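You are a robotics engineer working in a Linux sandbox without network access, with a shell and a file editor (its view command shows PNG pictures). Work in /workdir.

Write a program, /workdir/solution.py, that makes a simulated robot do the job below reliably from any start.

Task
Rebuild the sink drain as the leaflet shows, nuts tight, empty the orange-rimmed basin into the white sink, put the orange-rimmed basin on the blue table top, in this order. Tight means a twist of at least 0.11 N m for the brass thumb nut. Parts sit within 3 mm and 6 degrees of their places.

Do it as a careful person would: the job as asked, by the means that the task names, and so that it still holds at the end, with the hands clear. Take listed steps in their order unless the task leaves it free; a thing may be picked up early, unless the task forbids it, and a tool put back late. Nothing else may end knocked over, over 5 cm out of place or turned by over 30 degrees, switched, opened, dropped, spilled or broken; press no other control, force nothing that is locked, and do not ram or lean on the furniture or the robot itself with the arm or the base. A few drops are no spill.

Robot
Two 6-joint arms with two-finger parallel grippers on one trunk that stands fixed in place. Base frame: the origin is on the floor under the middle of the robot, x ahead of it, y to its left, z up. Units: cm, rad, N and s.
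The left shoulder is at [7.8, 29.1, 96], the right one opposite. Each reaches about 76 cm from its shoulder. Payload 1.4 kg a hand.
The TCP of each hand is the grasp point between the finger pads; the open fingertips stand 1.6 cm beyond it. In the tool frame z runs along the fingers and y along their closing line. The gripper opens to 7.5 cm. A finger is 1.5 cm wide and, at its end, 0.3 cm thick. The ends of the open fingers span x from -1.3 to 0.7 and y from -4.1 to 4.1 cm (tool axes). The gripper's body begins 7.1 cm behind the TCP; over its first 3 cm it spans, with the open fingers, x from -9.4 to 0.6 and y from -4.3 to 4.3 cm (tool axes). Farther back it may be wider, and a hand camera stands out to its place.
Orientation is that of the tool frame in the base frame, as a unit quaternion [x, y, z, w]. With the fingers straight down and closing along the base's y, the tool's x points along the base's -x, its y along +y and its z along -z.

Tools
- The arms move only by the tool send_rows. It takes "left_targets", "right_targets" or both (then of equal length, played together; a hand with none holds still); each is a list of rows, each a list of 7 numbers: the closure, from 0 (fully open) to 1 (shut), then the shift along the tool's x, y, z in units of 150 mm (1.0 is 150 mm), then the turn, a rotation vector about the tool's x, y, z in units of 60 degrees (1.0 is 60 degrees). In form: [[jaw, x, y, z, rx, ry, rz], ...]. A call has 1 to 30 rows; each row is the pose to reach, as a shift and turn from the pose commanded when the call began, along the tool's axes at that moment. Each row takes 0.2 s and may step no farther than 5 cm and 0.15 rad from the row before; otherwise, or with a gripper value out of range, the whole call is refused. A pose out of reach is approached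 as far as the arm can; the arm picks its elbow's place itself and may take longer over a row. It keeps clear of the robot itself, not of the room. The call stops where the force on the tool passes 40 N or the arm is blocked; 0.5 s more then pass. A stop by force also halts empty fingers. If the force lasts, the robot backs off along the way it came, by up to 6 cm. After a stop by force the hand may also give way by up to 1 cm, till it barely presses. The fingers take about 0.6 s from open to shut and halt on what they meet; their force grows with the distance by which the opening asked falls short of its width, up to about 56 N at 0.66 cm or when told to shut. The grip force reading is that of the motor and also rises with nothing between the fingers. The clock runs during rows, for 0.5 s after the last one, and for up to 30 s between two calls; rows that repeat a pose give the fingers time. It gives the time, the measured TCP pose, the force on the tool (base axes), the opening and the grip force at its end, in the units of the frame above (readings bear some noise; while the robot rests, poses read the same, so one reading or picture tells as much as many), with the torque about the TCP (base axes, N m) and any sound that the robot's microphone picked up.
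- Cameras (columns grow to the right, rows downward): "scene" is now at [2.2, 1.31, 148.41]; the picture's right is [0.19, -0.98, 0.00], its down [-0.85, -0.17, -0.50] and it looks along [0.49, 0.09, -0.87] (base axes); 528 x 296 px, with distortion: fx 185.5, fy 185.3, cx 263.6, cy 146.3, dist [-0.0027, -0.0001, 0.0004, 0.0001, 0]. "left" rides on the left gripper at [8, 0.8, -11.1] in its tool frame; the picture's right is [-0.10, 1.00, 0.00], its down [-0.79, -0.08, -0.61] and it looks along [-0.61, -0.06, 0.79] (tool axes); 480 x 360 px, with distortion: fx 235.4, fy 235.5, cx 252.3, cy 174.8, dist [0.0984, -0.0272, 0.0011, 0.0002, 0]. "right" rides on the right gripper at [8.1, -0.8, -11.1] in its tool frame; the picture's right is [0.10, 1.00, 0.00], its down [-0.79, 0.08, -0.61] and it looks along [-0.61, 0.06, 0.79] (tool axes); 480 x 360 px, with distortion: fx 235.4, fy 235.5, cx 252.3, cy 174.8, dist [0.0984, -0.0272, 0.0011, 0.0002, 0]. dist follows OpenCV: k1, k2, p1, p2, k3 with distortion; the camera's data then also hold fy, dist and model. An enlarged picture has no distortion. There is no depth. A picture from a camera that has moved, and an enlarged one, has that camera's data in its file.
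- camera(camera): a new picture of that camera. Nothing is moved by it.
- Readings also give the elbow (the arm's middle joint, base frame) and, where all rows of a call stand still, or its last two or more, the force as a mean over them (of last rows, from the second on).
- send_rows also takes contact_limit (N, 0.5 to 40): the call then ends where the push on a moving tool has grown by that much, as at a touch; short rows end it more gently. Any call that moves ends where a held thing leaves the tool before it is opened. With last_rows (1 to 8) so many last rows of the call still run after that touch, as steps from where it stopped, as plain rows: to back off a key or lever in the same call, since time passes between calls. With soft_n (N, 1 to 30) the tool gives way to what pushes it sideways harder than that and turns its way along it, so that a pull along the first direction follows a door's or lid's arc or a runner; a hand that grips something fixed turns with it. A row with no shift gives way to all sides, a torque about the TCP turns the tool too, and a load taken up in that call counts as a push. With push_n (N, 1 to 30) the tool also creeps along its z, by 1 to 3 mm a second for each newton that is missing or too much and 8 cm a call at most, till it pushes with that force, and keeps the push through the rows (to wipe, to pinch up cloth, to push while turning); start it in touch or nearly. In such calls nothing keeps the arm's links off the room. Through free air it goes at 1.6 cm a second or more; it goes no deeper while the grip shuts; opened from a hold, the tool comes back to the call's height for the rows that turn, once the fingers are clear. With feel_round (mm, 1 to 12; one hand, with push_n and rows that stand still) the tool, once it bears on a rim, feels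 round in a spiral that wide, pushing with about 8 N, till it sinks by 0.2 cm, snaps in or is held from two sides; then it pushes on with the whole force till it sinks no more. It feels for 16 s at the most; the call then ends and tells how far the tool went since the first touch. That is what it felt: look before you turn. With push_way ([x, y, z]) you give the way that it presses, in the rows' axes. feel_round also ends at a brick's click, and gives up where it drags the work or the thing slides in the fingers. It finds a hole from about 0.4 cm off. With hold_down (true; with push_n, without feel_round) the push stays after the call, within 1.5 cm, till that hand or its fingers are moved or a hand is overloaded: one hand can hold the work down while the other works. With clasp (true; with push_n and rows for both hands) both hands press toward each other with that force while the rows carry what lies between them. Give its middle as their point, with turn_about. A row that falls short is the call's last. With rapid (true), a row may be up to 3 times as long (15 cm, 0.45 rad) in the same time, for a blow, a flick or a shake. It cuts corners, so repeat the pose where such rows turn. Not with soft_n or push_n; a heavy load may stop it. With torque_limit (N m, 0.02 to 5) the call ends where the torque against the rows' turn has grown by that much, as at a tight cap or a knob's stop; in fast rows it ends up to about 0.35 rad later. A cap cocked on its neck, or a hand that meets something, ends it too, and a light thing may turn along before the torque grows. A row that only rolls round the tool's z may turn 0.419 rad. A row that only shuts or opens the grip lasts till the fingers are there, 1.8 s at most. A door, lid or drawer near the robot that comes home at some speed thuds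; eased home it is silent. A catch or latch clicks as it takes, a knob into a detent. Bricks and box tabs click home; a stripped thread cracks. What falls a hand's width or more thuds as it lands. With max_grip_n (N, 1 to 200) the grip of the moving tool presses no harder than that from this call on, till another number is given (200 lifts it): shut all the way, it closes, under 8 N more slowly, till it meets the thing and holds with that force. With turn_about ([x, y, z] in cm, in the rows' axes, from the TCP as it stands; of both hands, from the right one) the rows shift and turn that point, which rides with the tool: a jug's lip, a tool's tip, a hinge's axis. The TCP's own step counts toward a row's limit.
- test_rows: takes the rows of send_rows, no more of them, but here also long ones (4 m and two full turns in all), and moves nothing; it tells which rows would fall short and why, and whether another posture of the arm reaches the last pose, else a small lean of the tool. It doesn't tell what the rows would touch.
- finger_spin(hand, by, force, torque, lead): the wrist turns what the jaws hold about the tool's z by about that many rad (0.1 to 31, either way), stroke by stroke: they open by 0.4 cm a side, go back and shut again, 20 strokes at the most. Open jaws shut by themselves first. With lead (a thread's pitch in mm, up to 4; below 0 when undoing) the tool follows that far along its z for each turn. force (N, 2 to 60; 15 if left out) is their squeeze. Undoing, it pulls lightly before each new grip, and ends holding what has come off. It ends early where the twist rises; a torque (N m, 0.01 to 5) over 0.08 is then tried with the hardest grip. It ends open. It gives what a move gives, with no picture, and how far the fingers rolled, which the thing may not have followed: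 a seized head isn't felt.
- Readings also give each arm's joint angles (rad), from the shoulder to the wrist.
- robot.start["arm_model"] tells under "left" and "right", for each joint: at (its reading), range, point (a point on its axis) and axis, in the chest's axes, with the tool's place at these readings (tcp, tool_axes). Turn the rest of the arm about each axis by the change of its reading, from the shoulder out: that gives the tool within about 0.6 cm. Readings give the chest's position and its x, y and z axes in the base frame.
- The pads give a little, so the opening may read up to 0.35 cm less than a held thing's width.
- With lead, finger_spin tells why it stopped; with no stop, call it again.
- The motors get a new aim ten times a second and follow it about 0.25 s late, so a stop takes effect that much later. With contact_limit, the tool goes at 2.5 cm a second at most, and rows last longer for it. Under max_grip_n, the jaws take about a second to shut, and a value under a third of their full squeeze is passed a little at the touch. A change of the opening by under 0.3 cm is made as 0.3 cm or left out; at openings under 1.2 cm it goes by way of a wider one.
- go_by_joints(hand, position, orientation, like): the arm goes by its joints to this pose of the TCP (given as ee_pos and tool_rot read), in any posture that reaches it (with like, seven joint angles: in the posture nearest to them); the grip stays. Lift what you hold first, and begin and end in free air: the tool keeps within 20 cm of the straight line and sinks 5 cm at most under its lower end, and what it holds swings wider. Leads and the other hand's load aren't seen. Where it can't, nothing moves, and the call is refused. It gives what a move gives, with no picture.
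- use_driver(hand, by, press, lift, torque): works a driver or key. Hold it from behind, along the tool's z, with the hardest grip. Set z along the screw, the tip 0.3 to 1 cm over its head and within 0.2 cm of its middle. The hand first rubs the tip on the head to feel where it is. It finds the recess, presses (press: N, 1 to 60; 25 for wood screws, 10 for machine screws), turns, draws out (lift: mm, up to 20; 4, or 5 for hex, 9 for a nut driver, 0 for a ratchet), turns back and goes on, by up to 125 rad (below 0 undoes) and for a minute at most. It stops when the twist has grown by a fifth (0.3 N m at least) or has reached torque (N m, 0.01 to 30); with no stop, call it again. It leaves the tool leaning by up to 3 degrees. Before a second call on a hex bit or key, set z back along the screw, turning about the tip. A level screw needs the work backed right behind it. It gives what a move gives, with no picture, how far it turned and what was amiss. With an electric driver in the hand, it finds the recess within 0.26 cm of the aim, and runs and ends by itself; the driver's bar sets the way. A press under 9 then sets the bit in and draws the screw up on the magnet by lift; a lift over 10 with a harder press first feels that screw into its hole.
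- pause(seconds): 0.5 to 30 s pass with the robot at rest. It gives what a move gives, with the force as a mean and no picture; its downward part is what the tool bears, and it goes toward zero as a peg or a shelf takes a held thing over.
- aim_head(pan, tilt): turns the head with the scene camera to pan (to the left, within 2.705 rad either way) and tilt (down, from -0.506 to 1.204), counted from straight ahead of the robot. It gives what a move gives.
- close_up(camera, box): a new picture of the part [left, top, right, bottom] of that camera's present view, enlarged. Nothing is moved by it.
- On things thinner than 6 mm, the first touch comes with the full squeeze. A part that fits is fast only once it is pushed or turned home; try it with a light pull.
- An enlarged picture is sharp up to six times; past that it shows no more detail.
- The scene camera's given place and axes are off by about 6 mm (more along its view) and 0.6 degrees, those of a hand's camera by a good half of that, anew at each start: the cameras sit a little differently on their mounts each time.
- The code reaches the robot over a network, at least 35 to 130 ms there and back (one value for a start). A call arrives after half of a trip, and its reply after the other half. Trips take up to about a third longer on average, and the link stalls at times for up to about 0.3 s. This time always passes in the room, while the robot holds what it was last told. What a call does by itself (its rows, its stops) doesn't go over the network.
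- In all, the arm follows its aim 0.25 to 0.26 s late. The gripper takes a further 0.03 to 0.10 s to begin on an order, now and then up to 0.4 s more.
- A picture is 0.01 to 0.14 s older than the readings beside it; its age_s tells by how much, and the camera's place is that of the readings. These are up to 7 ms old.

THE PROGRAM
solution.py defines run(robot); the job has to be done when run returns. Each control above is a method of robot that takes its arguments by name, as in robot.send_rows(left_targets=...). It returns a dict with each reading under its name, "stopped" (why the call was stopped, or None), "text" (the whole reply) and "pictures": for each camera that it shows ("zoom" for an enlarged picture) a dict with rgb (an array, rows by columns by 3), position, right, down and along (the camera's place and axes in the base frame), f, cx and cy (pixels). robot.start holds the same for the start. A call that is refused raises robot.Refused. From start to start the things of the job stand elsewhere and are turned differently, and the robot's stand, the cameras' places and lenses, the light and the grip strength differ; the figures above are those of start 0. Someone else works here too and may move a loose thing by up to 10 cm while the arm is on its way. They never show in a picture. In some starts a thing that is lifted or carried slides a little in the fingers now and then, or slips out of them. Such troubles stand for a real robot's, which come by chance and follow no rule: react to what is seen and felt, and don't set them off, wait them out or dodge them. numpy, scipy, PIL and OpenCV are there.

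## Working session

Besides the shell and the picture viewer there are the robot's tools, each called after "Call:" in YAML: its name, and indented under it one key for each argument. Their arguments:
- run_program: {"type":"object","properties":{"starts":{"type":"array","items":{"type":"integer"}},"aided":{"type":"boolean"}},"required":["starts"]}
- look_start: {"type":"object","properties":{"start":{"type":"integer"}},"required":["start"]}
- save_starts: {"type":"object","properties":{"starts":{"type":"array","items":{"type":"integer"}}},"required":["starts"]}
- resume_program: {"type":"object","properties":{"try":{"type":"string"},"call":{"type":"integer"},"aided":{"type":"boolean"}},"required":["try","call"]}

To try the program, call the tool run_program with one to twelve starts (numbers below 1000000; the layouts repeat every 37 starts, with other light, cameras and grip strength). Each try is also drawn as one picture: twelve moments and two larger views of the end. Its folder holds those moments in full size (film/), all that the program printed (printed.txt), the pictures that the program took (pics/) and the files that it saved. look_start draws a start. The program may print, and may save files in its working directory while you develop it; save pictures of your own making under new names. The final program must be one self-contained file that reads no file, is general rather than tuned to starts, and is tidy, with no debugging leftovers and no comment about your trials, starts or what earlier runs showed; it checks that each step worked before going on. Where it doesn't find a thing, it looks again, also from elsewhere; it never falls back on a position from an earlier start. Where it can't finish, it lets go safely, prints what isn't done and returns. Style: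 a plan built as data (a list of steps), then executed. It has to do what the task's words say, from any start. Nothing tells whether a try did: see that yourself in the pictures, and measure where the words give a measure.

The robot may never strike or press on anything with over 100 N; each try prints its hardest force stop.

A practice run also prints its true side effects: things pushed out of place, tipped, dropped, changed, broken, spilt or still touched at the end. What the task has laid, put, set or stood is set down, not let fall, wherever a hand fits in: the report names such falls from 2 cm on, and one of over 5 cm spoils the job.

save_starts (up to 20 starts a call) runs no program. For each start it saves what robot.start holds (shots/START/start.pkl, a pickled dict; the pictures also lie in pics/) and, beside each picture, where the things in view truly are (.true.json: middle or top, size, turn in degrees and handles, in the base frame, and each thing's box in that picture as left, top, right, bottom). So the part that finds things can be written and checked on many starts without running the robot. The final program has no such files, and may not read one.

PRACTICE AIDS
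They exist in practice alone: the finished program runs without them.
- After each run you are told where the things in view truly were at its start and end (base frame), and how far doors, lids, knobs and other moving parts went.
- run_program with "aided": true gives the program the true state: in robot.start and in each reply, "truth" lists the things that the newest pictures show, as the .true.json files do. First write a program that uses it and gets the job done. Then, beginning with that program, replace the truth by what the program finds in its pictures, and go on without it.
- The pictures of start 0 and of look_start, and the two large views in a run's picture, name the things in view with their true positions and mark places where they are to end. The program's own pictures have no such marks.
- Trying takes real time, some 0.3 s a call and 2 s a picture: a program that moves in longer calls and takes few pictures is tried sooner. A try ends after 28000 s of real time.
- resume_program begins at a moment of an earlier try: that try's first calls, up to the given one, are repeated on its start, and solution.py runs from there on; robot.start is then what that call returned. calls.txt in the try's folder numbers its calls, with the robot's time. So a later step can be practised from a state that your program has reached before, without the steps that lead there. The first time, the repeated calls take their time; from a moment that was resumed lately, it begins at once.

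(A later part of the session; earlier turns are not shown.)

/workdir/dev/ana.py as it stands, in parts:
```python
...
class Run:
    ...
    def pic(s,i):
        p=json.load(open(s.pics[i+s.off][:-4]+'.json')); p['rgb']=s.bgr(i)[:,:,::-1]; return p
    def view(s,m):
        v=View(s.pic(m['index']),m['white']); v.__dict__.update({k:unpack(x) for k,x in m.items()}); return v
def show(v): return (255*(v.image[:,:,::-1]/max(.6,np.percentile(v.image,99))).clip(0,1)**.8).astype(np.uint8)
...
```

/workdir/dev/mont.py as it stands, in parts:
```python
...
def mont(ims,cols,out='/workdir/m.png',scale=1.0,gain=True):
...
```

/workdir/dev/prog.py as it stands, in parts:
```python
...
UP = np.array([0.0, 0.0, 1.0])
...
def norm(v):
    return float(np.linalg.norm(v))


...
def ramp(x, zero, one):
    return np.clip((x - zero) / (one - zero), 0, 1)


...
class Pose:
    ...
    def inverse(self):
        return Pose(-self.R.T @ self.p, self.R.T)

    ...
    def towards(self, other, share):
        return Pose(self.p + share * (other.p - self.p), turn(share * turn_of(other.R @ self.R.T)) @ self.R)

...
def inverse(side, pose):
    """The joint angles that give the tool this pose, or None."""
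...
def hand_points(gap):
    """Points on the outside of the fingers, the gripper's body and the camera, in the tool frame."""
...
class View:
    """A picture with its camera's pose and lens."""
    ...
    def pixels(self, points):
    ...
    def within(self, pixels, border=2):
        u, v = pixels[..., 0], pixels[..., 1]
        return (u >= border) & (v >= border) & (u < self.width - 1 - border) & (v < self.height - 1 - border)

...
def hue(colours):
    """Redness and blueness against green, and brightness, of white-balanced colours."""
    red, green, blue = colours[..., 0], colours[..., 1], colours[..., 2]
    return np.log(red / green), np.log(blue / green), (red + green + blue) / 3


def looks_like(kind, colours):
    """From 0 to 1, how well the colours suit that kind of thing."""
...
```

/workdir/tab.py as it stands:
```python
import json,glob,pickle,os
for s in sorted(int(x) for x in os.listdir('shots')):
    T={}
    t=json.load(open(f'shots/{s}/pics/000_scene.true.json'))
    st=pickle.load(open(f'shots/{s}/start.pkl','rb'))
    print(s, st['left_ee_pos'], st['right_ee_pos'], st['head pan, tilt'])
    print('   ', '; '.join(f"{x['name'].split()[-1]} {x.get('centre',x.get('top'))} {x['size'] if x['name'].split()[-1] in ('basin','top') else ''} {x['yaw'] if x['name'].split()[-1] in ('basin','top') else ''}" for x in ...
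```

```bash
cd /workdir/dev; cat mont.py; cat > e1.py <<'EOF'
from ana import *
ims=[]
for k in (0,2,5,9,11,16,17,19,14):
    R=Run('26.%d'%k); v=R.view(R.fits[-3]['view']); im=show(v); cv2.putText(im,str(k),(3,22),0,0.8,(0,255,0),2); ims.append(im); print(k,v.focal,v.image.shape,v.white, [l for l in open(R.dir+'/lines.txt') if ' drain [' in l])
mont(ims,3,scale=1,gain=False)
EOF
python3 e1.py
```

```text
import sys,cv2,numpy as np
def mont(ims,cols,out='/workdir/m.png',scale=1.0,gain=True):
    ims=[cv2.imread(i) if isinstance(i,str) else i for i in ims]
    h=max(i.shape[0] for i in ims); w=max(i.shape[1] for i in ims)
    rows=(len(ims)+cols-1)//cols
    M=np.zeros((rows*h,cols*w,3),np.uint8)
    for k,i in enumerate(ims):
        if i.ndim==2: i=cv2.cvtColor(i,cv2.COLOR_GRAY2BGR)
        if gain:
            g=min(2.5,230/max(1,np.percentile(i,99.5))); i=np.clip(i*g,0,255).astype(np.uint8) if g>1 else i
        M[(k//cols)*h:(k//cols)*h+i.shape[0],(k%cols)*w:(k%cols)*w+i.shape[1]]=i
    if scale!=1: M=cv2.resize(M,None,fx=scale,fy=scale,interpolation=cv2.INTER_AREA if scale<1 else cv2.INTER_CUBIC)
    cv2.imwrite(out,M)
if __name__=='__main__':
    mont(sys.argv[3:],int(sys.argv[1]),scale=float(sys.argv[2]))
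0 [482.5 482.5] (296, 528, 3) [91.8  90.27 87.77] ['[5 12s p4] drain [46.73 -4.3  67.  ]\n']
2 [497.3 497.3] (296, 528, 3) [196.78 191.37 176.58] ['[5 10s p4] drain [50.75 -6.57 67.  ]\n']
5 [474.8 474.8] (296, 528, 3) [175.8  175.75 167.61] ['[5 10s p4] drain [46.15 -9.57 67.  ]\n']
9 [419.3 419.3] (296, 528, 3) [183.81 205.68 221.43] ['[5 11s p4] drain [ 36.95 -10.11  67.  ]\n']
11 [452.9 452.9] (296, 528, 3) [192.25 200.65 191.58] ['[5 10s p4] drain [42.38 -8.35 67.  ]\n']
16 [497.1 497.1] (296, 528, 3) [172.68 171.67 156.63] ['[5 10s p4] drain [ 52.12 -11.15  67.  ]\n']
17 [475.5 475.5] (296, 528, 3) [131.3  138.25 143.69] ['[5 11s p4] drain [45.66 -5.61 67.  ]\n']
19 [449.4 449.4] (296, 528, 3) [144.65 152.77 150.1 ] ['[5 12s p4] drain [42.08 -9.48 67.  ]\n']
14 [486.3 486.3] (296, 528, 3) [128.42 134.04 128.  ] ['[5 11s p4] drain [46.66  0.22 67.  ]\n']
```

View /workdir/m.png

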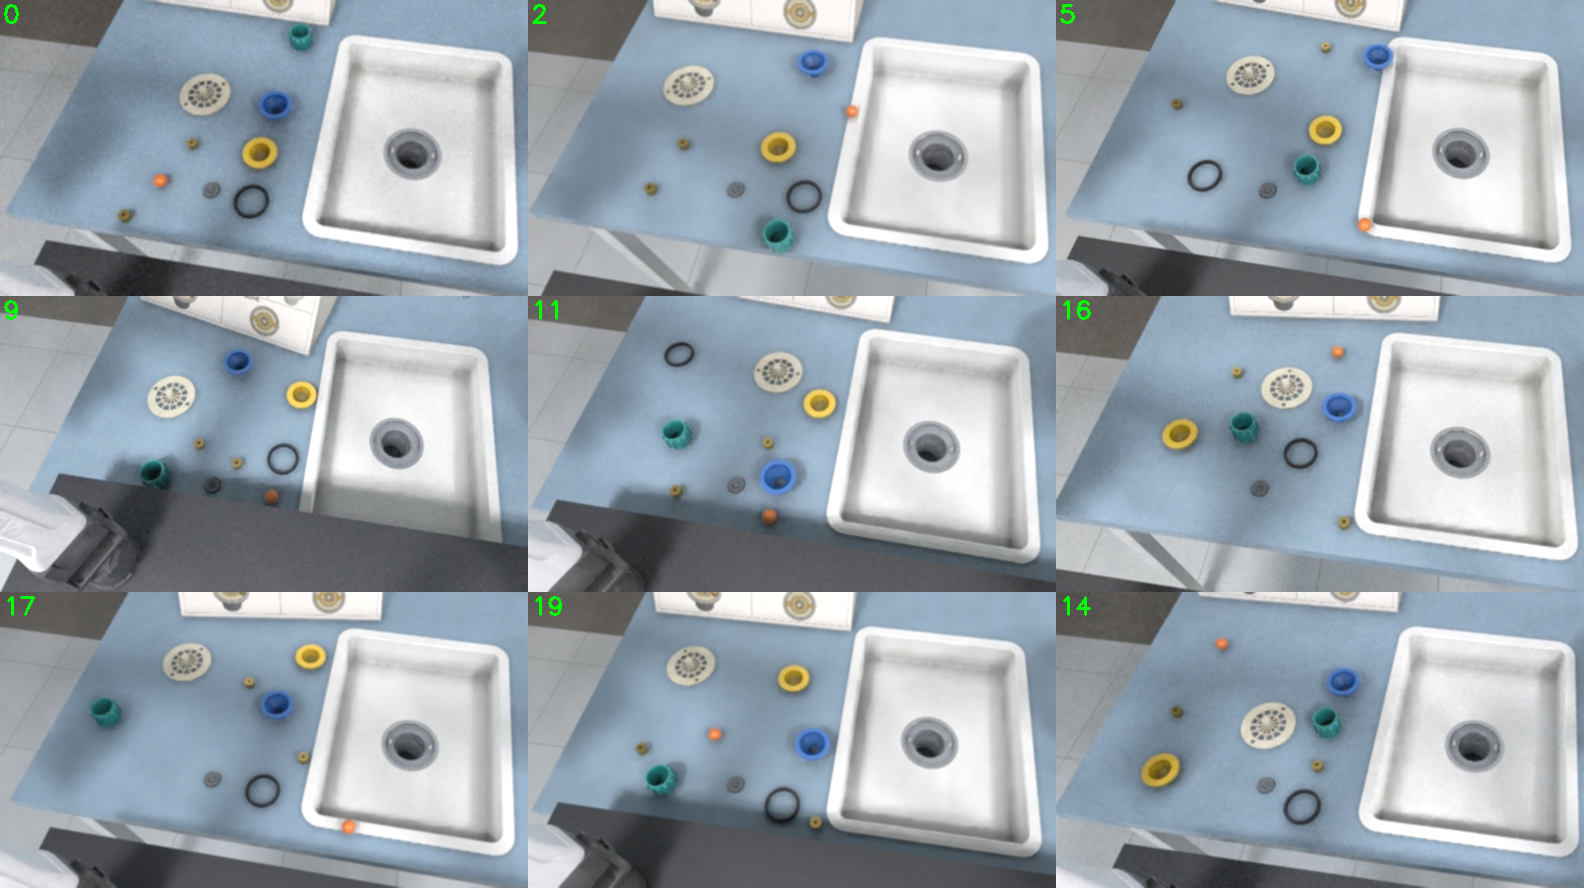

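```bash
cd /workdir/dev; cat > e2.py <<'EOF'
from ana import *
import re
SPOT=dict(cup=(2.6,0,1.7,3.7),ball=(1.1,0,.8,1.7),ring=(.5,2.4,2.9,3.5),funnel=(3.0,0,2.5,3.9),sieve=(1.4,1.9,2.7,3.5),grate=(.3,3.5,4.5,5.2),nut=(.9,0,.7,1.5))
def score_map(view,kind,places,step):
    z,low,high,clear=SPOT[kind]
    colours=view.colours(view.pixels(places+z*UP))
    r=np.hypot(*np.meshgrid(*[np.arange(-25,26)*step]*2))
    def mean(values,a,b):
        k=((r>=a)&(r<=b)).astype(np.float32); return cv2.filter2D(values.astype(np.float32),-1,k/k.sum(),borderType=cv2.BORDER_REPLICATE)
    if kind=='ring':
        level=np.log(hue(colours)[2]); dark=ramp(cv2.GaussianBlur(level,(0,0),1.5/step)-level,.1,.4)*ramp(np.abs(hue(colours)[0]),.45,.3)
        return mean(dark,low,high)-mean(dark,clear,clear+.7)-mean(dark,0,1.7)
    like=looks_like(kind,colours)
    return mean(like,low,high)-mean(like,clear,clear+.7)
T={}
for l in os.popen('cd ..; python3 tab.py').read().split('\n'):
    if l[:1].isdigit(): k=int(l.split()[0])
    elif l.strip(): T[k]=[(a,np.array(eval(b))) for a,b in re.findall(r'(\w+) (\[[^\]]*\])',l)]
if __name__=='__main__':
  for k in (0,2,3,5,9,11,14,16,17,19):
    R=Run('26.%d'%k); v=R.view(R.fits[-3]['view']); d=R.check['d']['site'][3]['drain']
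    top=[p for a,p in T[k] if a=='top'][0]; off=d-np.r_[top[0]-11,top[1],67]
    step=.25; x,y=np.meshgrid(np.arange(-25,24,step),np.arange(-17,65,step),indexing='ij'); P=np.stack([x+d[0],y+d[1],0*x+74],-1)
    out=[]
    for kind in SPOT:
        S=score_map(v,kind,P,step)*~((np.abs(x)<19.3)&(np.abs(y)<15.2)); s=''
        for j in range(3 if kind=='nut' else 2):
            b=np.unravel_index(S.argmax(),S.shape); e=min([norm((P[b]-off-p)[:2]) for a,p in T[k] if a==kind] or [-1])
            s+=' %.2f(%.1f)'%(S[b],e); S[np.linalg.norm(P-P[b],axis=-1)<2*SPOT[kind][2]+1]=0
        out.append(kind+s)
    print(k,off[:2],' | '.join(out))
EOF
time python3 e2.py
```

```text
0 [-0.17  0.7 ] cup 1.00(0.2) 0.00(32.8) | ball 1.00(0.3) 0.02(17.9) | ring 1.00(0.3) 0.42(24.3) | funnel 1.00(0.4) 0.00(7.7) | sieve 1.00(0.2) 0.12(25.0) | grate 1.00(0.4) 0.09(17.1) | nut 1.00(0.4) 1.00(0.3) 0.51(14.0)
2 [-1.15 -1.57] cup 0.86(0.2) 0.00(32.0) | ball 1.00(0.6) 0.00(24.0) | ring 0.98(0.3) 0.40(33.0) | funnel 0.99(0.2) 0.00(7.8) | sieve 1.00(0.4) 0.11(18.5) | grate 0.99(0.2) 0.16(25.3) | nut 1.00(0.3) 1.00(0.1) 0.59(35.0)
3 [0.02 0.68] cup 0.99(0.7) 0.01(4.9) | ball 1.00(0.3) 0.00(4.4) | ring 0.98(0.4) 0.38(20.0) | funnel 0.85(0.6) 0.00(23.8) | sieve 1.00(0.3) 0.13(21.6) | grate 1.00(0.7) 0.09(27.1) | nut 1.00(0.6) 1.00(0.6) 0.52(19.5)
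5 [-0.75  0.43] cup 1.00(0.9) 0.00(7.7) | ball 1.00(0.4) 0.00(23.6) | ring 0.99(0.7) 0.41(22.0) | funnel 1.00(0.3) 0.00(23.7) | sieve 1.00(0.4) 0.11(29.1) | grate 0.97(0.5) 0.10(19.3) | nut 1.00(1.0) 1.00(0.7) 0.51(21.8)
9 [ 0.05 -0.11] cup 1.00(0.7) 0.00(23.2) | ball 0.99(0.1) 0.00(8.2) | ring 0.97(0.2) 0.39(26.3) | funnel 1.00(0.1) 0.00(16.1) | sieve 1.00(0.2) 0.08(23.1) | grate 0.99(0.1) 0.42(27.5) | nut 1.00(0.3) 1.00(0.3) 0.71(30.5)
11 [0.48 1.65] cup 1.00(0.8) 0.00(24.2) | ball 1.00(0.6) 0.00(23.3) | ring 0.99(1.3) 0.52(20.0) | funnel 0.93(0.3) 0.00(7.4) | sieve 1.00(0.5) 0.11(30.8) | grate 1.00(0.7) 0.11(10.8) | nut 1.00(0.6) 1.00(0.4) 0.51(11.7)
14 [-0.24  0.22] cup 1.00(0.5) 0.00(16.8) | ball 1.00(0.9) 0.00(9.2) | ring 1.00(0.3) 0.43(17.1) | funnel 1.00(0.3) 0.00(8.8) | sieve 1.00(0.7) 0.15(12.6) | grate 1.00(0.6) 0.09(19.4) | nut 1.00(0.5) 1.00(0.9) 0.51(13.2)
16 [ 0.22 -1.15] cup 1.00(1.0) 0.00(24.2) | ball 1.00(-1.0) 0.00(-1.0) | ring 1.00(0.6) 0.42(14.5) | funnel 0.99(0.5) 0.00(8.4) | sieve 1.00(1.0) 0.11(13.5) | grate 1.00(0.7) 0.10(22.3) | nut 1.00(0.7) 1.00(0.9) 0.51(15.5)
17 [-1.24 -0.61] cup 1.00(1.1) 0.00(8.4) | ball 1.00(0.8) 0.00(8.4) | ring 0.98(0.7) 0.40(32.2) | funnel 1.00(0.4) 0.00(8.4) | sieve 1.00(0.3) 0.10(10.2) | grate 0.98(0.8) 0.11(25.8) | nut 1.00(0.5) 1.00(0.5) 0.51(11.1)
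19 [0.18 0.52] cup 1.00(1.2) 0.00(23.7) | ball 1.00(0.7) 0.00(24.1) | ring 0.98(0.5) 0.46(34.6) | funnel 0.96(0.3) 0.00(37.4) | sieve 1.00(0.4) 0.10(28.0) | grate 1.00(0.7) 0.19(23.7) | nut 1.00(0.7) 1.00(0.8) 0.59(40.7)
real	0m3.746s
user	0m3.261s
sys	0m0.265s
```

```bash
cd /workdir/dev; cat > e3.py <<'EOF'
from e2 import *
ims=[]
for k in (0,2,3,5,9,11,14,16,17,19):
    R=Run('26.%d'%k); v=R.view(R.fits[-2]['view']); d=R.check['d']['site'][3]['drain']
    x,y=np.meshgrid(np.arange(10,32,.2),np.arange(18,40,1.),indexing='ij'); P=np.stack([x+d[0],y+d[1],0*x+74],-1)
    r,b,br=hue(v.colours(v.pixels(P))); white=(np.abs(b-r)<.15)&(br>.5)&v.within(v.pixels(P))
    run=np.cumsum(white[::-1],0)[::-1]; first=np.array([next((x[i,0] for i in range(len(x)-6) if white[i:i+6,j].all()),np.nan) for j in range(x.shape[1])])
    print(k,first[::2].round(1))
    v=R.view(R.fits[-1]['view']); im=show(v); cv2.putText(im,str(k),(3,22),0,0.8,(0,255,0),2); ims.append(im)
mont(ims[:9],3,scale=1,gain=False)
EOF
python3 e3.py
```

```text
0 [ nan 23.6 23.2 23.4 23.6 23.6 23.6 23.6 23.8 23.8 23.8]
2 [ nan 19.2 19.4 19.4 19.4 19.4 19.6 19.6 19.6 19.6 19.6]
3 [26.  26.  26.  26.  26.  26.  26.  25.8 25.8 25.8 25.8]
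5 [22.4 22.6 22.8 23.  23.  23.2 23.4 23.4 23.6 23.8 23.8]
9 [24.4 17.2 14.2 14.6 15.2 15.6 16.  16.6 17.  17.6 18. ]
11 [24.6 24.8 24.8 25.  25.2 10.  11.8 10.  25.6 10.2 26. ]
14 [ nan 25.  24.8 24.8 24.6 24.6 24.6 24.4 24.4 24.4 24.2]
16 [25.  24.8 24.6 24.4 24.2 24.  23.8 23.6 23.2 23.2 22.8]
17 [23.2 23.  22.6 22.4 22.2 22.  21.8 21.4 21.2 21.  20.8]
19 [ nan 19.8 19.6 19.6 19.6 19.6 19.4 19.4 19.4 19.2 19.2]
```

View /workdir/m.png

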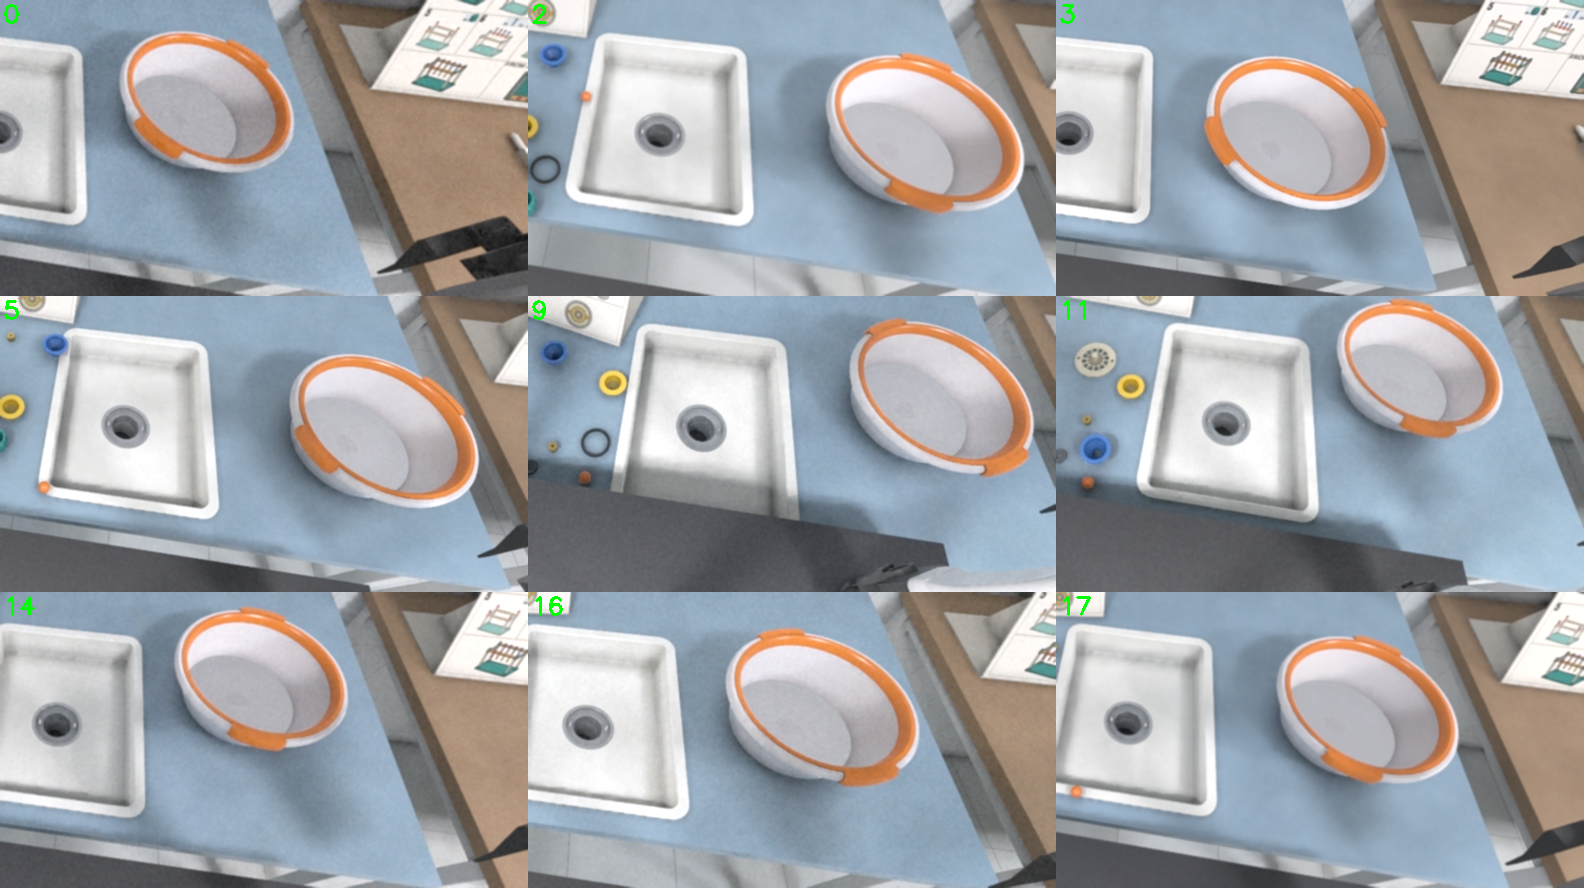

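```bash
cd /workdir/dev; cat d4.py; cat t12.py; cat d5.py; python3 d5.py | head -80
```

```text
from ana import *
import re
O=Run(25).check['out']
rows=[]
for b,rel,lean,z,roll,P,t in O:
    m=re.search(r'\(row (\d+): ([^;]*);',t); P=[unpack(p) for p in P]
    k=int(m.group(1))-1 if m else len(P); why=m.group(2) if m else 'ok'
    rows.append((b,rel,lean,z,roll,P,k,why))
if __name__=='__main__':
    from collections import Counter; print(Counter(r[-1] for r in rows))
    im=np.full((800,700,3),255,np.uint8); im2=im.copy()
    f=lambda p:(int(350-(p[1]-20)*9),int(600-p[0]*14))
    for b,rel,lean,z,roll,P,k,why in rows:
        if k==0: continue
        pts=P[k-1](hand_points(7.5)); q=inverse(1,P[k-1]); ch=chain(1,q)[0]
        for p in np.vstack([pts[-33:],ch[3:]]):
            cv2.circle(im,f(p),1,(200,0,0) if p[2]<90 else (0,0,220),-1)
            cv2.circle(im2,(int(100+14*np.hypot(p[0]-6,p[1]-30)),int(750-(p[2]-72)*16)),1,(0,0,0),-1)
    for x in range(0,40,10): cv2.line(im,f((x,-20)),f((x,70)),(0,160,0)); cv2.line(im2,(100+14*x,0),(100+14*x,800),(0,160,0))
    for y in range(-10,60,10): cv2.line(im,f((-10,y)),f((50,y)),(0,160,0))
    for z in range(80,120,10): cv2.line(im2,(0,750-(z-72)*16),(700,750-(z-72)*16),(0,160,0))
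    mont([im,im2],2,gain=False)
    print([(np.array(r[:5]),r[-1][:22]) for r in rows if r[6]==0][:30])
def run(robot):
    try:
        s=Site(robot); h=s.left; s.park(s.right); h.sweep(tips_at(np.array([40,30,84.]),0,0),84); out=[]
        rng=np.random.default_rng(0)
        for k in range(260):
            b=rng.uniform(-1.3,1.0); rel=rng.uniform(-1.7,1.7); lean=rng.uniform(-.3,.6); z=rng.choice([74.5,74.5,77,84,92]); roll=0
            if k>=190: rel=rng.choice([-1,1])*rng.uniform(1.2,1.9); lean=.36; roll=-np.sign(rel)*rng.uniform(.3,.8)*-1; z=rng.choice([82,88])
            P=[]
            for r in np.arange(36,8,-1.):
                p=tips_at(np.r_[arm_root(1)[:2]+r*rot_z(b)[:2,0],z],b+rel,lean); p=p.turned(turn(roll*rot_z(b+rel)[:,0]),p(TIP))
                if joint_room(inverse(1,p))>0: P.append(p)
                elif P: break
            if len(P)<2: continue
            rows=[[0.]+[float(x) for x in np.r_[(h.command.inverse()@p).p/15,turn_of(h.command.R.T@p.R)*3/np.pi]] for p in P]
            r=robot.test_rows(left_targets=rows); out.append((b,rel,lean,z,roll,[pack(p) for p in P],r['text']))
        CHECK['out']=out
    except Exception: print(traceback.format_exc()[-600:])
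    finally: dump()
from d4 import *
from scipy.optimize import least_squares
D=[r for r in rows if 0<r[6]<len(r[5])]
B=[r[5][r[6]-1].towards(r[5][r[6]],.4) for r in D]
def feats(p):
    ch=chain(1,inverse(1,p))[0]
    return np.vstack([p([[0,0,0],[8,0,-11.1],[-4.4,0,-9]]),ch[4],ch[3]])
F=np.array([feats(p) for p in B])
o=np.argsort([r[0] for r in D])
for i in o[::4]: print(np.array(D[i][:5]),'tip',F[i,0].round(),'cam',F[i,1].round(),'body',F[i,2].round(),'wr',F[i,3].round(),F[i,4].round())
[-1.29  1.22 -0.27 92.    0.  ] tip [ 9. 20. 94.] cam [  5.  20. 106.] body [ 16.  19. 101.] wr [ 18.  19. 108.] [ 19.  18. 116.]
[-1.1   1.56  0.36 88.    0.38] tip [11. 20. 89.] cam [ 2. 12. 96.] body [13. 17. 99.] wr [ 12.  13. 105.] [ 13.  11. 112.]
[-1.04  0.78  0.53 92.    0.  ] tip [12. 19. 93.] cam [-0. 23. 99.] body [ 11.  20. 103.] wr [  7.  21. 110.] [  7.  22. 117.]
[-1.01 -1.45 -0.24 92.    0.  ] tip [12. 20. 94.] cam [ 16.  23. 106.] body [  7.  16. 101.] wr [  6.  15. 109.] [  6.  14. 116.]
[-0.96  1.71  0.36 82.    0.58] tip [19. 11. 83.] cam [14. -0. 90.] body [24.  7. 92.] wr [24.  2. 98.] [ 27.  -1. 104.]
[-0.89 -0.38 -0.24 84.    0.  ] tip [20. 12. 86.] cam [19. 17. 98.] body [22.  6. 93.] wr [ 23.   4. 101.] [ 24.   3. 108.]
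[-0.85 -1.47  0.36 82.   -0.46] tip [20. 14. 83.] cam [31. 20. 90.] body [23. 11. 92.] wr [27. 10. 99.] [ 30.   8. 105.]
[-0.84  1.29  0.36 88.    0.72] tip [16. 18. 89.] cam [ 8.  9. 95.] body [19. 12. 97.] wr [ 19.   7. 102.] [ 21.   3. 108.]
[-0.78 -1.44  0.36 88.   -0.63] tip [15. 22. 89.] cam [25. 29. 95.] body [19. 18. 97.] wr [ 24.  18. 103.] [ 27.  15. 109.]
[-0.77  0.51 -0.06 74.5   0.  ] tip [18. 18. 76.] cam [11. 20. 88.] body [23. 17. 85.] wr [23. 17. 92.] [ 24.  17. 100.]
[-0.73  1.04  0.11 74.5   0.  ] tip [26. 12. 76.] cam [17.  9. 86.] body [29. 13. 86.] wr [28. 13. 93.] [ 28.  13. 100.]
[-0.68  0.59  0.21 92.    0.  ] tip [13. 24. 94.] cam [  3.  25. 103.] body [ 16.  24. 103.] wr [ 14.  24. 111.] [ 13.  25. 118.]
[-0.63  1.68  0.36 82.    0.7 ] tip [20. 19. 83.] cam [18.  7. 89.] body [26. 17. 91.] wr [29. 12. 96.] [ 33.   9. 102.]
[-0.61 -1.66  0.36 82.   -0.66] tip [20. 21. 83.] cam [31. 27. 89.] body [24. 16. 91.] wr [29. 15. 97.] [ 33.  13. 102.]
[-0.59 -0.05  0.5  74.5   0.  ] tip [28. 15. 76.] cam [18. 23. 82.] body [28. 15. 86.] wr [25. 18. 93.] [22. 20. 99.]
[-0.54  1.51 -0.12 74.5   0.  ] tip [21. 21. 76.] cam [17. 16. 88.] body [24. 26. 84.] wr [25. 26. 92.] [25. 26. 99.]
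[-0.48  1.41  0.38 84.    0.  ] tip [20. 22. 85.] cam [13. 13. 93.] body [21. 22. 95.] wr [ 19.  20. 103.] [ 19.  20. 110.]
[-0.46 -1.43  0.29 74.5   0.  ] tip [25. 21. 76.] cam [28. 32. 84.] body [24. 20. 86.] wr [25. 22. 93.] [ 25.  22. 101.]
[-0.41  0.38  0.3  77.    0.  ] tip [23. 22. 79.] cam [13. 23. 87.] body [25. 22. 88.] wr [23. 22. 96.] [ 21.  23. 103.]
[-0.39 -1.01  0.54 92.    0.  ] tip [18. 26. 93.] cam [16. 38. 99.] body [ 18.  27. 103.] wr [ 18.  30. 110.] [ 17.  30. 117.]
[-0.34  1.6   0.36 82.    0.62] tip [20. 24. 83.] cam [21. 12. 89.] body [26. 23. 91.] wr [29. 19. 97.] [ 33.  18. 103.]
[-0.31 -0.04  0.58 84.    0.  ] tip [25. 24. 85.] cam [13. 28. 90.] body [24. 24. 95.] wr [ 20.  26. 102.] [ 16.  27. 108.]
[-0.24  0.03  0.41 74.5   0.  ] tip [30. 24. 76.] cam [19. 27. 83.] body [31. 24. 86.] wr [28. 25. 93.] [ 25.  25. 100.]
[-0.21  1.1  -0.14 74.5   0.  ] tip [20. 27. 76.] cam [16. 22. 88.] body [24. 31. 84.] wr [25. 32. 92.] [25. 32. 99.]
[-0.18  1.66 -0.14 74.5   0.  ] tip [22. 27. 76.] cam [22. 21. 88.] body [23. 33. 84.] wr [23. 34. 92.] [23. 34. 99.]
[-0.14  0.86  0.52 74.5   0.  ] tip [29. 26. 76.] cam [19. 18. 82.] body [28. 26. 86.] wr [25. 23. 92.] [ 23.  24. 100.]
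[-0.1  -0.25 -0.26 74.5   0.  ] tip [18. 29. 76.] cam [13. 30. 89.] body [24. 26. 84.] wr [26. 26. 91.] [28. 25. 98.]
[-0.05  1.31  0.36 82.    0.45] tip [20. 29. 83.] cam [20. 17. 90.] body [24. 28. 92.] wr [27. 25. 99.] [ 30.  24. 106.]
[-0.01 -0.72  0.07 77.    0.  ] tip [22. 30. 79.] cam [15. 36. 89.] body [24. 27. 88.] wr [24. 28. 95.] [ 23.  28. 103.]
[ 0.01 -1.89  0.36 88.   -0.31] tip [17. 31. 89.] cam [23. 41. 97.] body [20. 29. 99.] wr [ 23.  31. 106.] [ 26.  31. 113.]
[ 0.03 -1.04  0.17 84.    0.  ] tip [20. 31. 86.] cam [15. 39. 95.] body [22. 28. 95.] wr [ 21.  29. 103.] [ 20.  29. 110.]
[ 0.05 -0.08 -0.07 92.    0.  ] tip [17. 30. 94.] cam [  9.  31. 105.] body [ 22.  30. 102.] wr [ 22.  30. 110.] [ 23.  30. 117.]
[ 0.08  1.48  0.36 82.    0.73] tip [21. 31. 83.] cam [26. 19. 89.] body [27. 31. 91.] wr [32. 29. 96.] [ 37.  28. 101.]
[ 0.11  0.66  0.23 77.    0.  ] tip [22. 32. 79.] cam [15. 24. 88.] body [24. 33. 88.] wr [23. 32. 96.] [ 21.  32. 103.]
[ 0.17 -0.78 -0.26 74.5   0.  ] tip [19. 32. 76.] cam [15. 35. 89.] body [24. 28. 84.] wr [26. 27. 91.] [27. 27. 98.]
[ 0.24 -0.24 -0.18 84.    0.  ] tip [19. 33. 86.] cam [14. 33. 98.] body [25. 33. 94.] wr [ 27.  33. 101.] [ 28.  33. 108.]
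[ 0.27  1.26  0.36 88.    0.35] tip [17. 32. 89.] cam [19. 21. 97.] body [20. 33. 99.] wr [ 23.  30. 105.] [ 25.  30. 112.]
[ 0.29  1.4   0.44 74.5   0.  ] tip [23. 34. 76.] cam [24. 22. 83.] body [23. 34. 86.] wr [23. 31. 93.] [ 24.  31. 100.]
[ 0.35 -1.65  0.38 74.5   0.  ] tip [23. 37. 76.] cam [20. 48. 83.] body [23. 36. 86.] wr [23. 39. 93.] [ 23.  39. 100.]
[ 0.38  0.39 -0.27 74.5   0.  ] tip [20. 36. 76.] cam [16. 32. 89.] body [25. 40. 84.] wr [26. 42. 91.] [28. 43. 98.]
[ 0.42  1.23 -0.08 92.    0.  ] tip [17. 35. 94.] cam [ 17.  28. 105.] body [ 16.  40. 102.] wr [ 16.  41. 110.] [ 16.  41. 117.]
[ 0.47  0.24 -0.22 74.5   0.  ] tip [20. 37. 76.] cam [16. 34. 89.] body [25. 41. 84.] wr [26. 42. 91.] [28. 43. 99.]
[ 0.52  0.19 -0.1  84.    0.  ] tip [20. 38. 86.] cam [14. 33. 97.] body [24. 41. 94.] wr [ 24.  42. 102.] [ 25.  42. 109.]
[ 0.54  1.44 -0.06 74.5   0.  ] tip [24. 41. 76.] cam [27. 34. 88.] body [22. 45. 85.] wr [21. 46. 92.] [ 22.  46. 100.]
[ 0.59 -0.35 -0.04 74.5   0.  ] tip [18. 38. 76.] cam [11. 36. 87.] body [23. 39. 85.] wr [23. 39. 93.] [ 23.  39. 100.]
[ 0.61 -0.82 -0.16 77.    0.  ] tip [17. 38. 79.] cam [11. 39. 91.] body [23. 37. 87.] wr [24. 36. 94.] [ 25.  37. 102.]
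[ 0.64  1.28  0.36 82.    0.56] tip [20. 40. 83.] cam [28. 30. 90.] body [25. 42. 92.] wr [29. 41. 98.] [ 33.  43. 104.]
[ 0.68  0.22  0.14 74.5   0.  ] tip [24. 45. 76.] cam [18. 37. 86.] body [26. 47. 86.] wr [25. 46. 93.] [ 25.  46. 100.]
[ 0.7  -1.76  0.36 88.   -0.5 ] tip [14. 37. 89.] cam [11. 49. 96.] body [18. 39. 98.] wr [ 20.  43. 104.] [ 23.  45. 111.]
[ 0.72 -1.4   0.34 77.    0.  ] tip [23. 45. 79.] cam [14. 52. 86.] body [24. 44. 88.] wr [22. 46. 96.] [ 21.  46. 103.]
[ 0.74 -1.44 -0.29 92.    0.  ] tip [15. 38. 94.] cam [ 11.  40. 106.] body [ 20.  33. 101.] wr [ 22.  32. 108.] [ 23.  32. 115.]
[ 0.77 -1.41  0.33 74.5   0.  ] tip [22. 46. 76.] cam [13. 53. 84.] body [23. 45. 86.] wr [21. 47. 93.] [ 21.  47. 101.]
[ 0.82 -1.18  0.23 84.    0.  ] tip [18. 44. 86.] cam [ 9. 47. 95.] body [20. 43. 95.] wr [ 19.  44. 103.] [ 18.  43. 110.]
[ 0.87 -0.46 -0.21 74.5   0.  ] tip [16. 42. 76.] cam [11. 40. 89.] body [22. 44. 84.] wr [23. 45. 91.] [25. 46. 99.]
[ 0.9  -1.19  0.58 92.    0.  ] tip [14. 41. 93.] cam [ 1. 45. 98.] body [ 12.  41. 103.] wr [  8.  42. 110.] [  9.  43. 117.]
[ 0.94 -1.33  0.11 74.5   0.  ] tip [19. 48. 76.] cam [11. 52. 86.] body [22. 47. 86.] wr [22. 47. 93.] [ 21.  47. 100.]
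[ 0.99  1.53  0.11 92.    0.  ] tip [13. 40. 94.] cam [ 20.  34. 104.] body [ 10.  42. 103.] wr [ 11.  41. 111.] [ 10.  41. 118.]
```

```bash
cd /workdir/dev; cat > e4.py <<'EOF'
from d4 import *
from scipy.optimize import least_squares
D=[r for r in rows if 0<r[6]<len(r[5])]
B=[r[5][r[6]-1].towards(r[5][r[6]],.4) for r in D]
H=hand_points(7.5)
def clear(p,x):
    P=p(H); o=np.c_[P[:,0]-x[0],np.abs(P[:,1])-x[1],P[:,2]-x[2]]
    box=(np.linalg.norm(np.maximum(o,0),axis=1)+np.minimum(o.max(1),0)).min()
    b=p([x[3],0,-9]); return box,np.hypot(b[0]-6,b[1]-30)-x[4]+x[5]*max(0,b[2]-95)
x0=np.array([16.5,36,85,-4.4,18.5,.3])
for loss in ('soft_l1','cauchy'):
    r=least_squares(lambda x:[min(clear(p,x)) for p in B],x0,loss=loss,f_scale=.5); print(r.x,np.percentile(r.fun,[0,5,25,50,75,95,100]))
x=r.x
for i in np.argsort(-np.abs(r.fun))[:22]: p=B[i]; print(np.array(D[i][:5]),np.array(clear(p,x)),'tip',p.p.round(),'cam',p([8,0,-11.1]).round(),'body',p([-4.4,0,-9]).round())
EOF
python3 e4.py
```

```text
[16.15 43.17 85.65 -1.41 15.04  0.42] [-4.77 -1.72 -0.3  -0.03  0.29  0.92  4.44]
[16.17 43.07 85.71 -1.31 14.77  0.36] [-5.   -1.94 -0.35 -0.02  0.25  0.95  4.16]
[ 0.09  0.53  0.52 92.    0.  ] [ 5.94 -5.  ] tip [16. 30. 93.] cam [ 6. 23. 99.] body [ 15.  30. 103.]
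[ 0.54 -0.06  0.43 92.    0.  ] [7.33 4.16] tip [22. 40. 93.] cam [ 12.  34. 100.] body [ 22.  40. 103.]
[-1.11 -0.6   0.53 92.    0.  ] [ 5.93 -3.91] tip [11. 20. 93.] cam [13. 33. 99.] body [ 11.  21. 103.]
[ 0.39  0.07  0.12 84.    0.  ] [4.25 3.9 ] tip [23. 37. 86.] cam [15. 33. 96.] body [26. 38. 95.]
[-1.13 -0.    0.37 92.    0.  ] [6.04 3.86] tip [14. 14. 93.] cam [  9.  24. 101.] body [ 14.  13. 103.]
[-0.98  0.58  0.34 92.    0.  ] [ 6.05 -3.37] tip [11. 21. 94.] cam [  1.  26. 101.] body [ 12.  21. 103.]
[ 0.26 -0.45  0.22 92.    0.  ] [ 6.14 -3.34] tip [15. 33. 94.] cam [  5.  34. 103.] body [ 17.  32. 103.]
[-0.68  0.59  0.21 92.    0.  ] [ 6.14 -3.2 ] tip [13. 24. 94.] cam [  3.  25. 103.] body [ 16.  24. 103.]
[-0.03  0.32  0.46 92.    0.  ] [8.95 3.02] tip [24. 29. 93.] cam [ 12.  26. 100.] body [ 24.  29. 103.]
[ 0.03 -0.68  0.3  92.    0.  ] [ 6.08 -2.9 ] tip [16. 31. 94.] cam [  7.  37. 102.] body [ 17.  30. 103.]
[-0.16  0.1   0.41 84.    0.  ] [5.04 2.85] tip [26. 27. 85.] cam [14. 27. 92.] body [26. 27. 95.]
[-0.79 -0.74  0.53 92.    0.  ] [ 5.93 -2.46] tip [15. 22. 93.] cam [14. 34. 99.] body [ 15.  23. 103.]
[-1.04  0.78  0.53 92.    0.  ] [ 5.93 -2.32] tip [12. 19. 93.] cam [-0. 23. 99.] body [ 11.  20. 103.]
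[-0.67  0.69  0.55 84.    0.  ] [ 0.07 -2.26] tip [17. 20. 85.] cam [ 5. 20. 91.] body [16. 20. 95.]
[-0.65  0.78  0.21 92.    0.  ] [ 6.14 -2.08] tip [14. 24. 94.] cam [  4.  22. 103.] body [ 16.  24. 103.]
[-0.52 -0.67  0.19 92.    0.  ] [ 6.16 -1.99] tip [15. 25. 94.] cam [ 11.  34. 103.] body [ 16.  23. 103.]
[-0.35  0.8   0.34 92.    0.  ] [ 6.06 -1.98] tip [16. 26. 94.] cam [  6.  21. 101.] body [ 17.  26. 103.]
[ 0.24 -0.24 -0.18 84.    0.  ] [2.35 1.91] tip [19. 33. 86.] cam [14. 33. 98.] body [25. 33. 94.]
[-0.08 -0.93  0.4  74.5   0.  ] [-1.84  1.26] tip [23. 29. 76.] cam [17. 39. 83.] body [23. 29. 86.]
[ 0.71  1.5  -0.06 74.5   0.  ] [1.75 8.05] tip [23. 45. 76.] cam [27. 39. 88.] body [20. 49. 85.]
[ 0.38 -1.1   0.48 74.5   0.  ] [-1.6   2.48] tip [23. 37. 76.] cam [14. 45. 82.] body [23. 38. 86.]
[-0.85  0.26  0.24 92.    0.  ] [6.12 1.33] tip [15. 19. 94.] cam [  7.  25. 102.] body [ 17.  18. 103.]
```

```bash
cd /workdir/dev; cat > e4.py <<'EOF'
from d4 import *
from scipy.optimize import least_squares
D=[r for r in rows if 0<r[6]<len(r[5])]
B=[r[5][r[6]-1].towards(r[5][r[6]],.4) for r in D]
H=hand_points(7.5)
def clear(p,x):
    P=p(H); o=np.c_[P[:,0]-x[0],np.abs(P[:,1])-x[1],P[:,2]-x[2]]
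    box=(np.linalg.norm(np.maximum(o,0),axis=1)+np.minimum(o.max(1),0)).min()
    r=np.hypot(P[:,0]-6,P[:,1]-30)-x[3]; h=P[:,2]-x[4]
    return box,np.where((r>0)&(h>0),np.hypot(r,h),np.maximum(r,h)).min()
x0=np.array([16.2,43,85.7,6,100])
for loss in ('soft_l1','cauchy'):
    r=least_squares(lambda x:[min(clear(p,x)) for p in B],x0,loss=loss,f_scale=.5); print(r.x,np.percentile(r.fun,[0,5,25,50,75,95,100]))
x=r.x
for i in np.argsort(-np.abs(r.fun))[:16]: p=B[i]; print(np.array(D[i][:5]),np.array(clear(p,x)),'tip',p.p.round(),'cam',p([8,0,-11.1]).round(),'body',p([-4.4,0,-9]).round(),inverse(1,p))
EOF
python3 e4.py
```

```text
[ 16.16  43.14  85.68   5.44 101.14] [-2.01 -0.89 -0.32 -0.02  0.29  0.96  2.64]
[16.17 43.07 85.69  5.91 99.95] [-2.48 -1.15 -0.33 -0.03  0.25  0.72  3.54]
[-1.27 -0.06 -0.14 92.    0.  ] [6.23 3.54] tip [ 9. 21. 94.] cam [  7.  27. 106.] body [ 10.  15. 102.] [ 1.3  -0.37  2.33  1.31  1.58 -0.03]
[ 0.05 -0.08 -0.07 92.    0.  ] [6.34 3.38] tip [17. 30. 94.] cam [  9.  31. 105.] body [ 22.  30. 102.] [-0.02 -0.4   2.33  1.28  1.57 -0.05]
[-0.48  0.24 -0.01 92.    0.  ] [6.31 2.93] tip [15. 25. 94.] cam [  8.  27. 105.] body [ 20.  24. 103.] [ 0.4  -0.47  2.36  1.26  1.57  0.17]
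[-0.63 -0.34  0.57 92.    0.  ] [ 5.93 -2.48] tip [19. 21. 93.] cam [12. 31. 98.] body [ 18.  22. 103.] [ 0.44 -0.84  2.55  0.93  1.3  -0.45]
[ 0.59 -0.37  0.12 84.    0.  ] [ 0.11 -2.01] tip [18. 38. 86.] cam [ 9. 36. 96.] body [21. 39. 95.] [-0.54 -0.35  2.6   0.77  1.53 -0.32]
[-0.33  0.29 -0.19 74.5   0.  ] [ 0.   -1.93] tip [17. 26. 76.] cam [12. 26. 88.] body [23. 26. 84.] [0.21 0.28 2.64 0.41 1.54 0.17]
[-0.08 -0.93  0.4  74.5   0.  ] [-1.84  3.4 ] tip [23. 29. 76.] cam [17. 39. 83.] body [23. 29. 86.] [-0.07  0.02  2.87  0.06  1.22 -1.05]
[ 0.71  1.5  -0.06 74.5   0.  ] [ 1.74 10.18] tip [23. 45. 76.] cam [27. 39. 88.] body [20. 49. 85.] [-0.95  0.32  2.5   0.35  1.51  1.26]
[ 0.38 -1.1   0.48 74.5   0.  ] [-1.61  4.49] tip [23. 37. 76.] cam [14. 45. 82.] body [23. 38. 86.] [-0.61  0.09  2.8   0.13  1.11 -1.31]
[-0.31  0.04 -0.12 74.5   0.  ] [ 0.11 -1.53] tip [18. 26. 76.] cam [12. 28. 88.] body [24. 25. 84.] [0.29 0.24 2.65 0.37 1.57 0.03]
[ 0.1  -0.4   0.21 84.    0.  ] [ 2.94 -1.46] tip [21. 32. 86.] cam [11. 35. 95.] body [24. 31. 95.] [-0.09 -0.4   2.63  0.72  1.49 -0.38]
[ 0.09  0.53  0.52 92.    0.  ] [ 5.96 -1.39] tip [16. 30. 93.] cam [ 6. 23. 99.] body [ 15.  30. 103.] [ 0.33 -0.99  2.54  1.27  1.99  0.87]
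[ 0.39  0.07  0.12 84.    0.  ] [4.25 1.38] tip [23. 37. 86.] cam [15. 33. 96.] body [26. 38. 95.] [-0.39 -0.16  2.47  0.71  1.58  0.06]
[-0.06 -0.19  0.54 84.    0.  ] [ 3.49 -1.36] tip [25. 29. 85.] cam [13. 32. 91.] body [24. 29. 95.] [-0.02 -0.6   2.8   0.42  1.43 -0.23]
[-1.11 -0.6   0.53 92.    0.  ] [ 5.96 -1.27] tip [11. 20. 93.] cam [13. 33. 99.] body [ 11.  21. 103.] [ 0.69 -0.93  2.53  1.24  1.12 -0.95]
[-1.04  0.78  0.53 92.    0.  ] [ 5.96 -1.26] tip [12. 19. 93.] cam [-0. 23. 99.] body [ 11.  20. 103.] [ 1.45 -0.81  2.5   1.23  2.07  1.14]
```

```bash
cd /workdir/dev; grep -v "fit#" ../runs/015_start1/lines.txt | grep -E " (up|seated|released)" | cut -c1-200; grep -v "fit#" ../runs/016_start1/lines.txt | grep -E " (up|seated|released)" | cut -c1-200;  grep -v "fit#" ../runs/014_start1/lines.txt | grep -E " (up|seated|released)" | cut -c1-200
```

```text
[37 175s p8] seated False gap 2.05 grip 23.70 F [ 0.7 -0.3  0. ] tip [47.89 -6.42 65.86] truth ([46.9, -5.0, 66.1], -60.0, 1)
[38 177s p8] released gap 2.48 grip 0.10 F [-0.7 -0.1 -0.3] tip [47.89 -6.42 65.88] truth ([46.8, -4.9, 60.8], -60.0, 1)
[41 180s p9] up gap 1.25 grip 0.10 F [ 0.7 -0.3 -0.4] tip [47.7  -6.4  70.72] truth ([46.8, -4.9, 60.8], -60.0, 1)
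[78 224s p15] seated False gap 3.89 grip 0.00 F [ 1.2 -0.8 -0.3] tip [48.13 -6.36 66.72] truth ([46.9, -4.9, 66.5], 137.0, 1)
[79 225s p15] released gap 2.90 grip 0.00 F [-0.3  0.4 -0.4] tip [48.18 -6.21 66.69] truth ([46.9, -4.9, 64.5], 137.0, 0)
[81 227s p16] up gap 2.90 grip 0.20 F [ 0.  -0.7 -0.9] tip [48.2  -6.16 70.75] truth ([46.9, -4.9, 64.5], 137.0, 0)
[39 267s p8] seated 0.3907840431057821 gap 3.56 grip 0.00 F [-0.8  1.2  0.2] tip [48.08 -6.56 65.74] truth ([46.9, -5.0, 64.1], -81.0, 0)
[40 268s p8] released gap 2.44 grip 0.10 F [-0.5 -0.2 -0.3] tip [48.17 -6.65 65.73] truth ([46.9, -5.1, 64.0], -81.0, 0)
[42 270s p9] up gap 2.44 grip 0.00 F [ 2.1 -1.5 -0.4] tip [48.17 -6.48 70.88] truth ([46.9, -5.1, 64.0], -81.0, 0)
[76 309s p15] seated 0.4720812007195576 gap 2.41 grip 0.10 F [-1.   1.   1.3] tip [48.31 -6.55 65.81] truth ([47.1, -5.1, 65.6], 85.0, 0)
[77 311s p15] released gap 1.42 grip 0.00 F [-0.9  0.6  0.2] tip [48.4  -6.61 65.73] truth ([47.1, -5.1, 65.5], 85.0, 0)
[79 313s p16] up gap 1.42 grip 0.00 F [-0.5 -0.4  0.1] tip [48.11 -6.36 70.6 ] truth ([47.1, -5.1, 65.5], 85.0, 0)
[116 353s p22] seated 1.4490218424851378 gap 1.39 grip 38.00 F [-1.7  2.1  3.8] tip [48.37 -6.59 68.91] truth ([47.3, -5.2, 69.0], -88.0, 0)
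[117 354s p22] released gap 2.38 grip 0.00 F [-0.8  1.   3.3] tip [48.57 -6.71 68.85] truth ([47.3, -5.3, 69.0], -88.0, 0)
[119 355s p23] up gap 2.38 grip 0.00 F [ 1.2 -0.3 -0.4] tip [48.06 -6.23 70.5 ] truth ([46.8, -4.9, 67.5], -90.0, 0)
[159 399s p29] seated 0.6286462223929448 gap 1.68 grip 51.00 F [ 0.3  0.4 -0.1] tip [48.26 -2.6  68.77] truth ([47.2, -1.3, 68.7], -99.0, 1)
[47 184s p10] seated True gap 2.01 grip 48.70 F [-0.6  0.7  0.2] tip [48.29 -6.55 63.01] truth ([47.0, -5.0, 63.3], -60.0, 2)
[48 186s p10] released gap 2.38 grip 0.10 F [-1.4  1.1  2.1] tip [48.29 -6.59 63.04] truth ([47.1, -5.1, 60.8], -60.0, 1)
[50 188s p11] up gap 2.38 grip 0.10 F [ 1.2 -0.9 -1. ] tip [48.04 -6.32 70.78] truth ([46.8, -5.4, 68.5], -57.0, 29)
[89 236s p19] seated False gap 2.41 grip 0.10 F [-2.   0.7 -0.8] tip [48.96 -7.06 69.47] truth None
[90 242s p19] released gap 2.41 grip 0.10 F [-1.8  1.   1.7] tip [49.02 -7.11 69.56] truth None
[92 244s p20] up gap 2.41 grip 0.00 F [ 1.3 -1.5 -0.6] tip [49.04 -7.04 70.61] truth None
[139 291s p28] seated False gap 3.66 grip 0.00 F [ 0.9 -0.3  1.1] tip [45.79 -4.42 66.92] truth None
[140 292s p28] released gap 2.44 grip 0.10 F [ 1.4 -1.7  0.5] tip [45.85 -4.31 66.93] truth None
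[142 294s p29] up gap 2.44 grip 0.10 F [ 4.1 -3.3 -1.3] tip [45.68 -4.2  70.5 ] truth None
[188 344s p37] seated True gap 2.44 grip 0.00 F [-0.2  0.5  0.4] tip [48.15 -6.39 65.57] truth ([46.9, -4.9, 65.2], 78.0, 6)
[189 345s p37] released gap 1.45 grip 0.10 F [-1.1  0.  -0.2] tip [48.22 -6.43 65.59] truth ([46.9, -4.9, 63.9], 78.0, 0)
[191 347s p38] up gap 1.45 grip 0.00 F [-0.7 -0.1 -1.2] tip [48.16 -6.27 70.54] truth ([46.9, -4.9, 63.9], 78.0, 0)
```

```bash
cd /workdir/dev; cat > e5.py <<'EOF'
from ana import *
ims=[]
for r,idx in ((13,range(9,13)),(15,(7,9,15,16)),(16,(9,16,22,23))):
    R=Run(r)
    for i in idx:
        im=show(View(R.pic(i))); cv2.putText(im,'%d:%d'%(r,i),(3,22),0,0.8,(0,255,0),2); ims.append(im)
mont(ims,4,scale=.8,gain=False)
EOF
python3 e5.py
```

```text
Traceback (most recent call last):
  File "/workdir/dev/e5.py", line 6, in <module>
    im=show(View(R.pic(i))); cv2.putText(im,'%d:%d'%(r,i),(3,22),0,0.8,(0,255,0),2); ims.append(im)
                 ~~~~~^^^
  File "/workdir/dev/ana.py", line 15, in pic
    p=json.load(open(s.pics[i+s.off][:-4]+'.json')); p['rgb']=s.bgr(i)[:,:,::-1]; return p
                     ~~~~~~^^^^^^^^^
IndexError: list index out of range
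```

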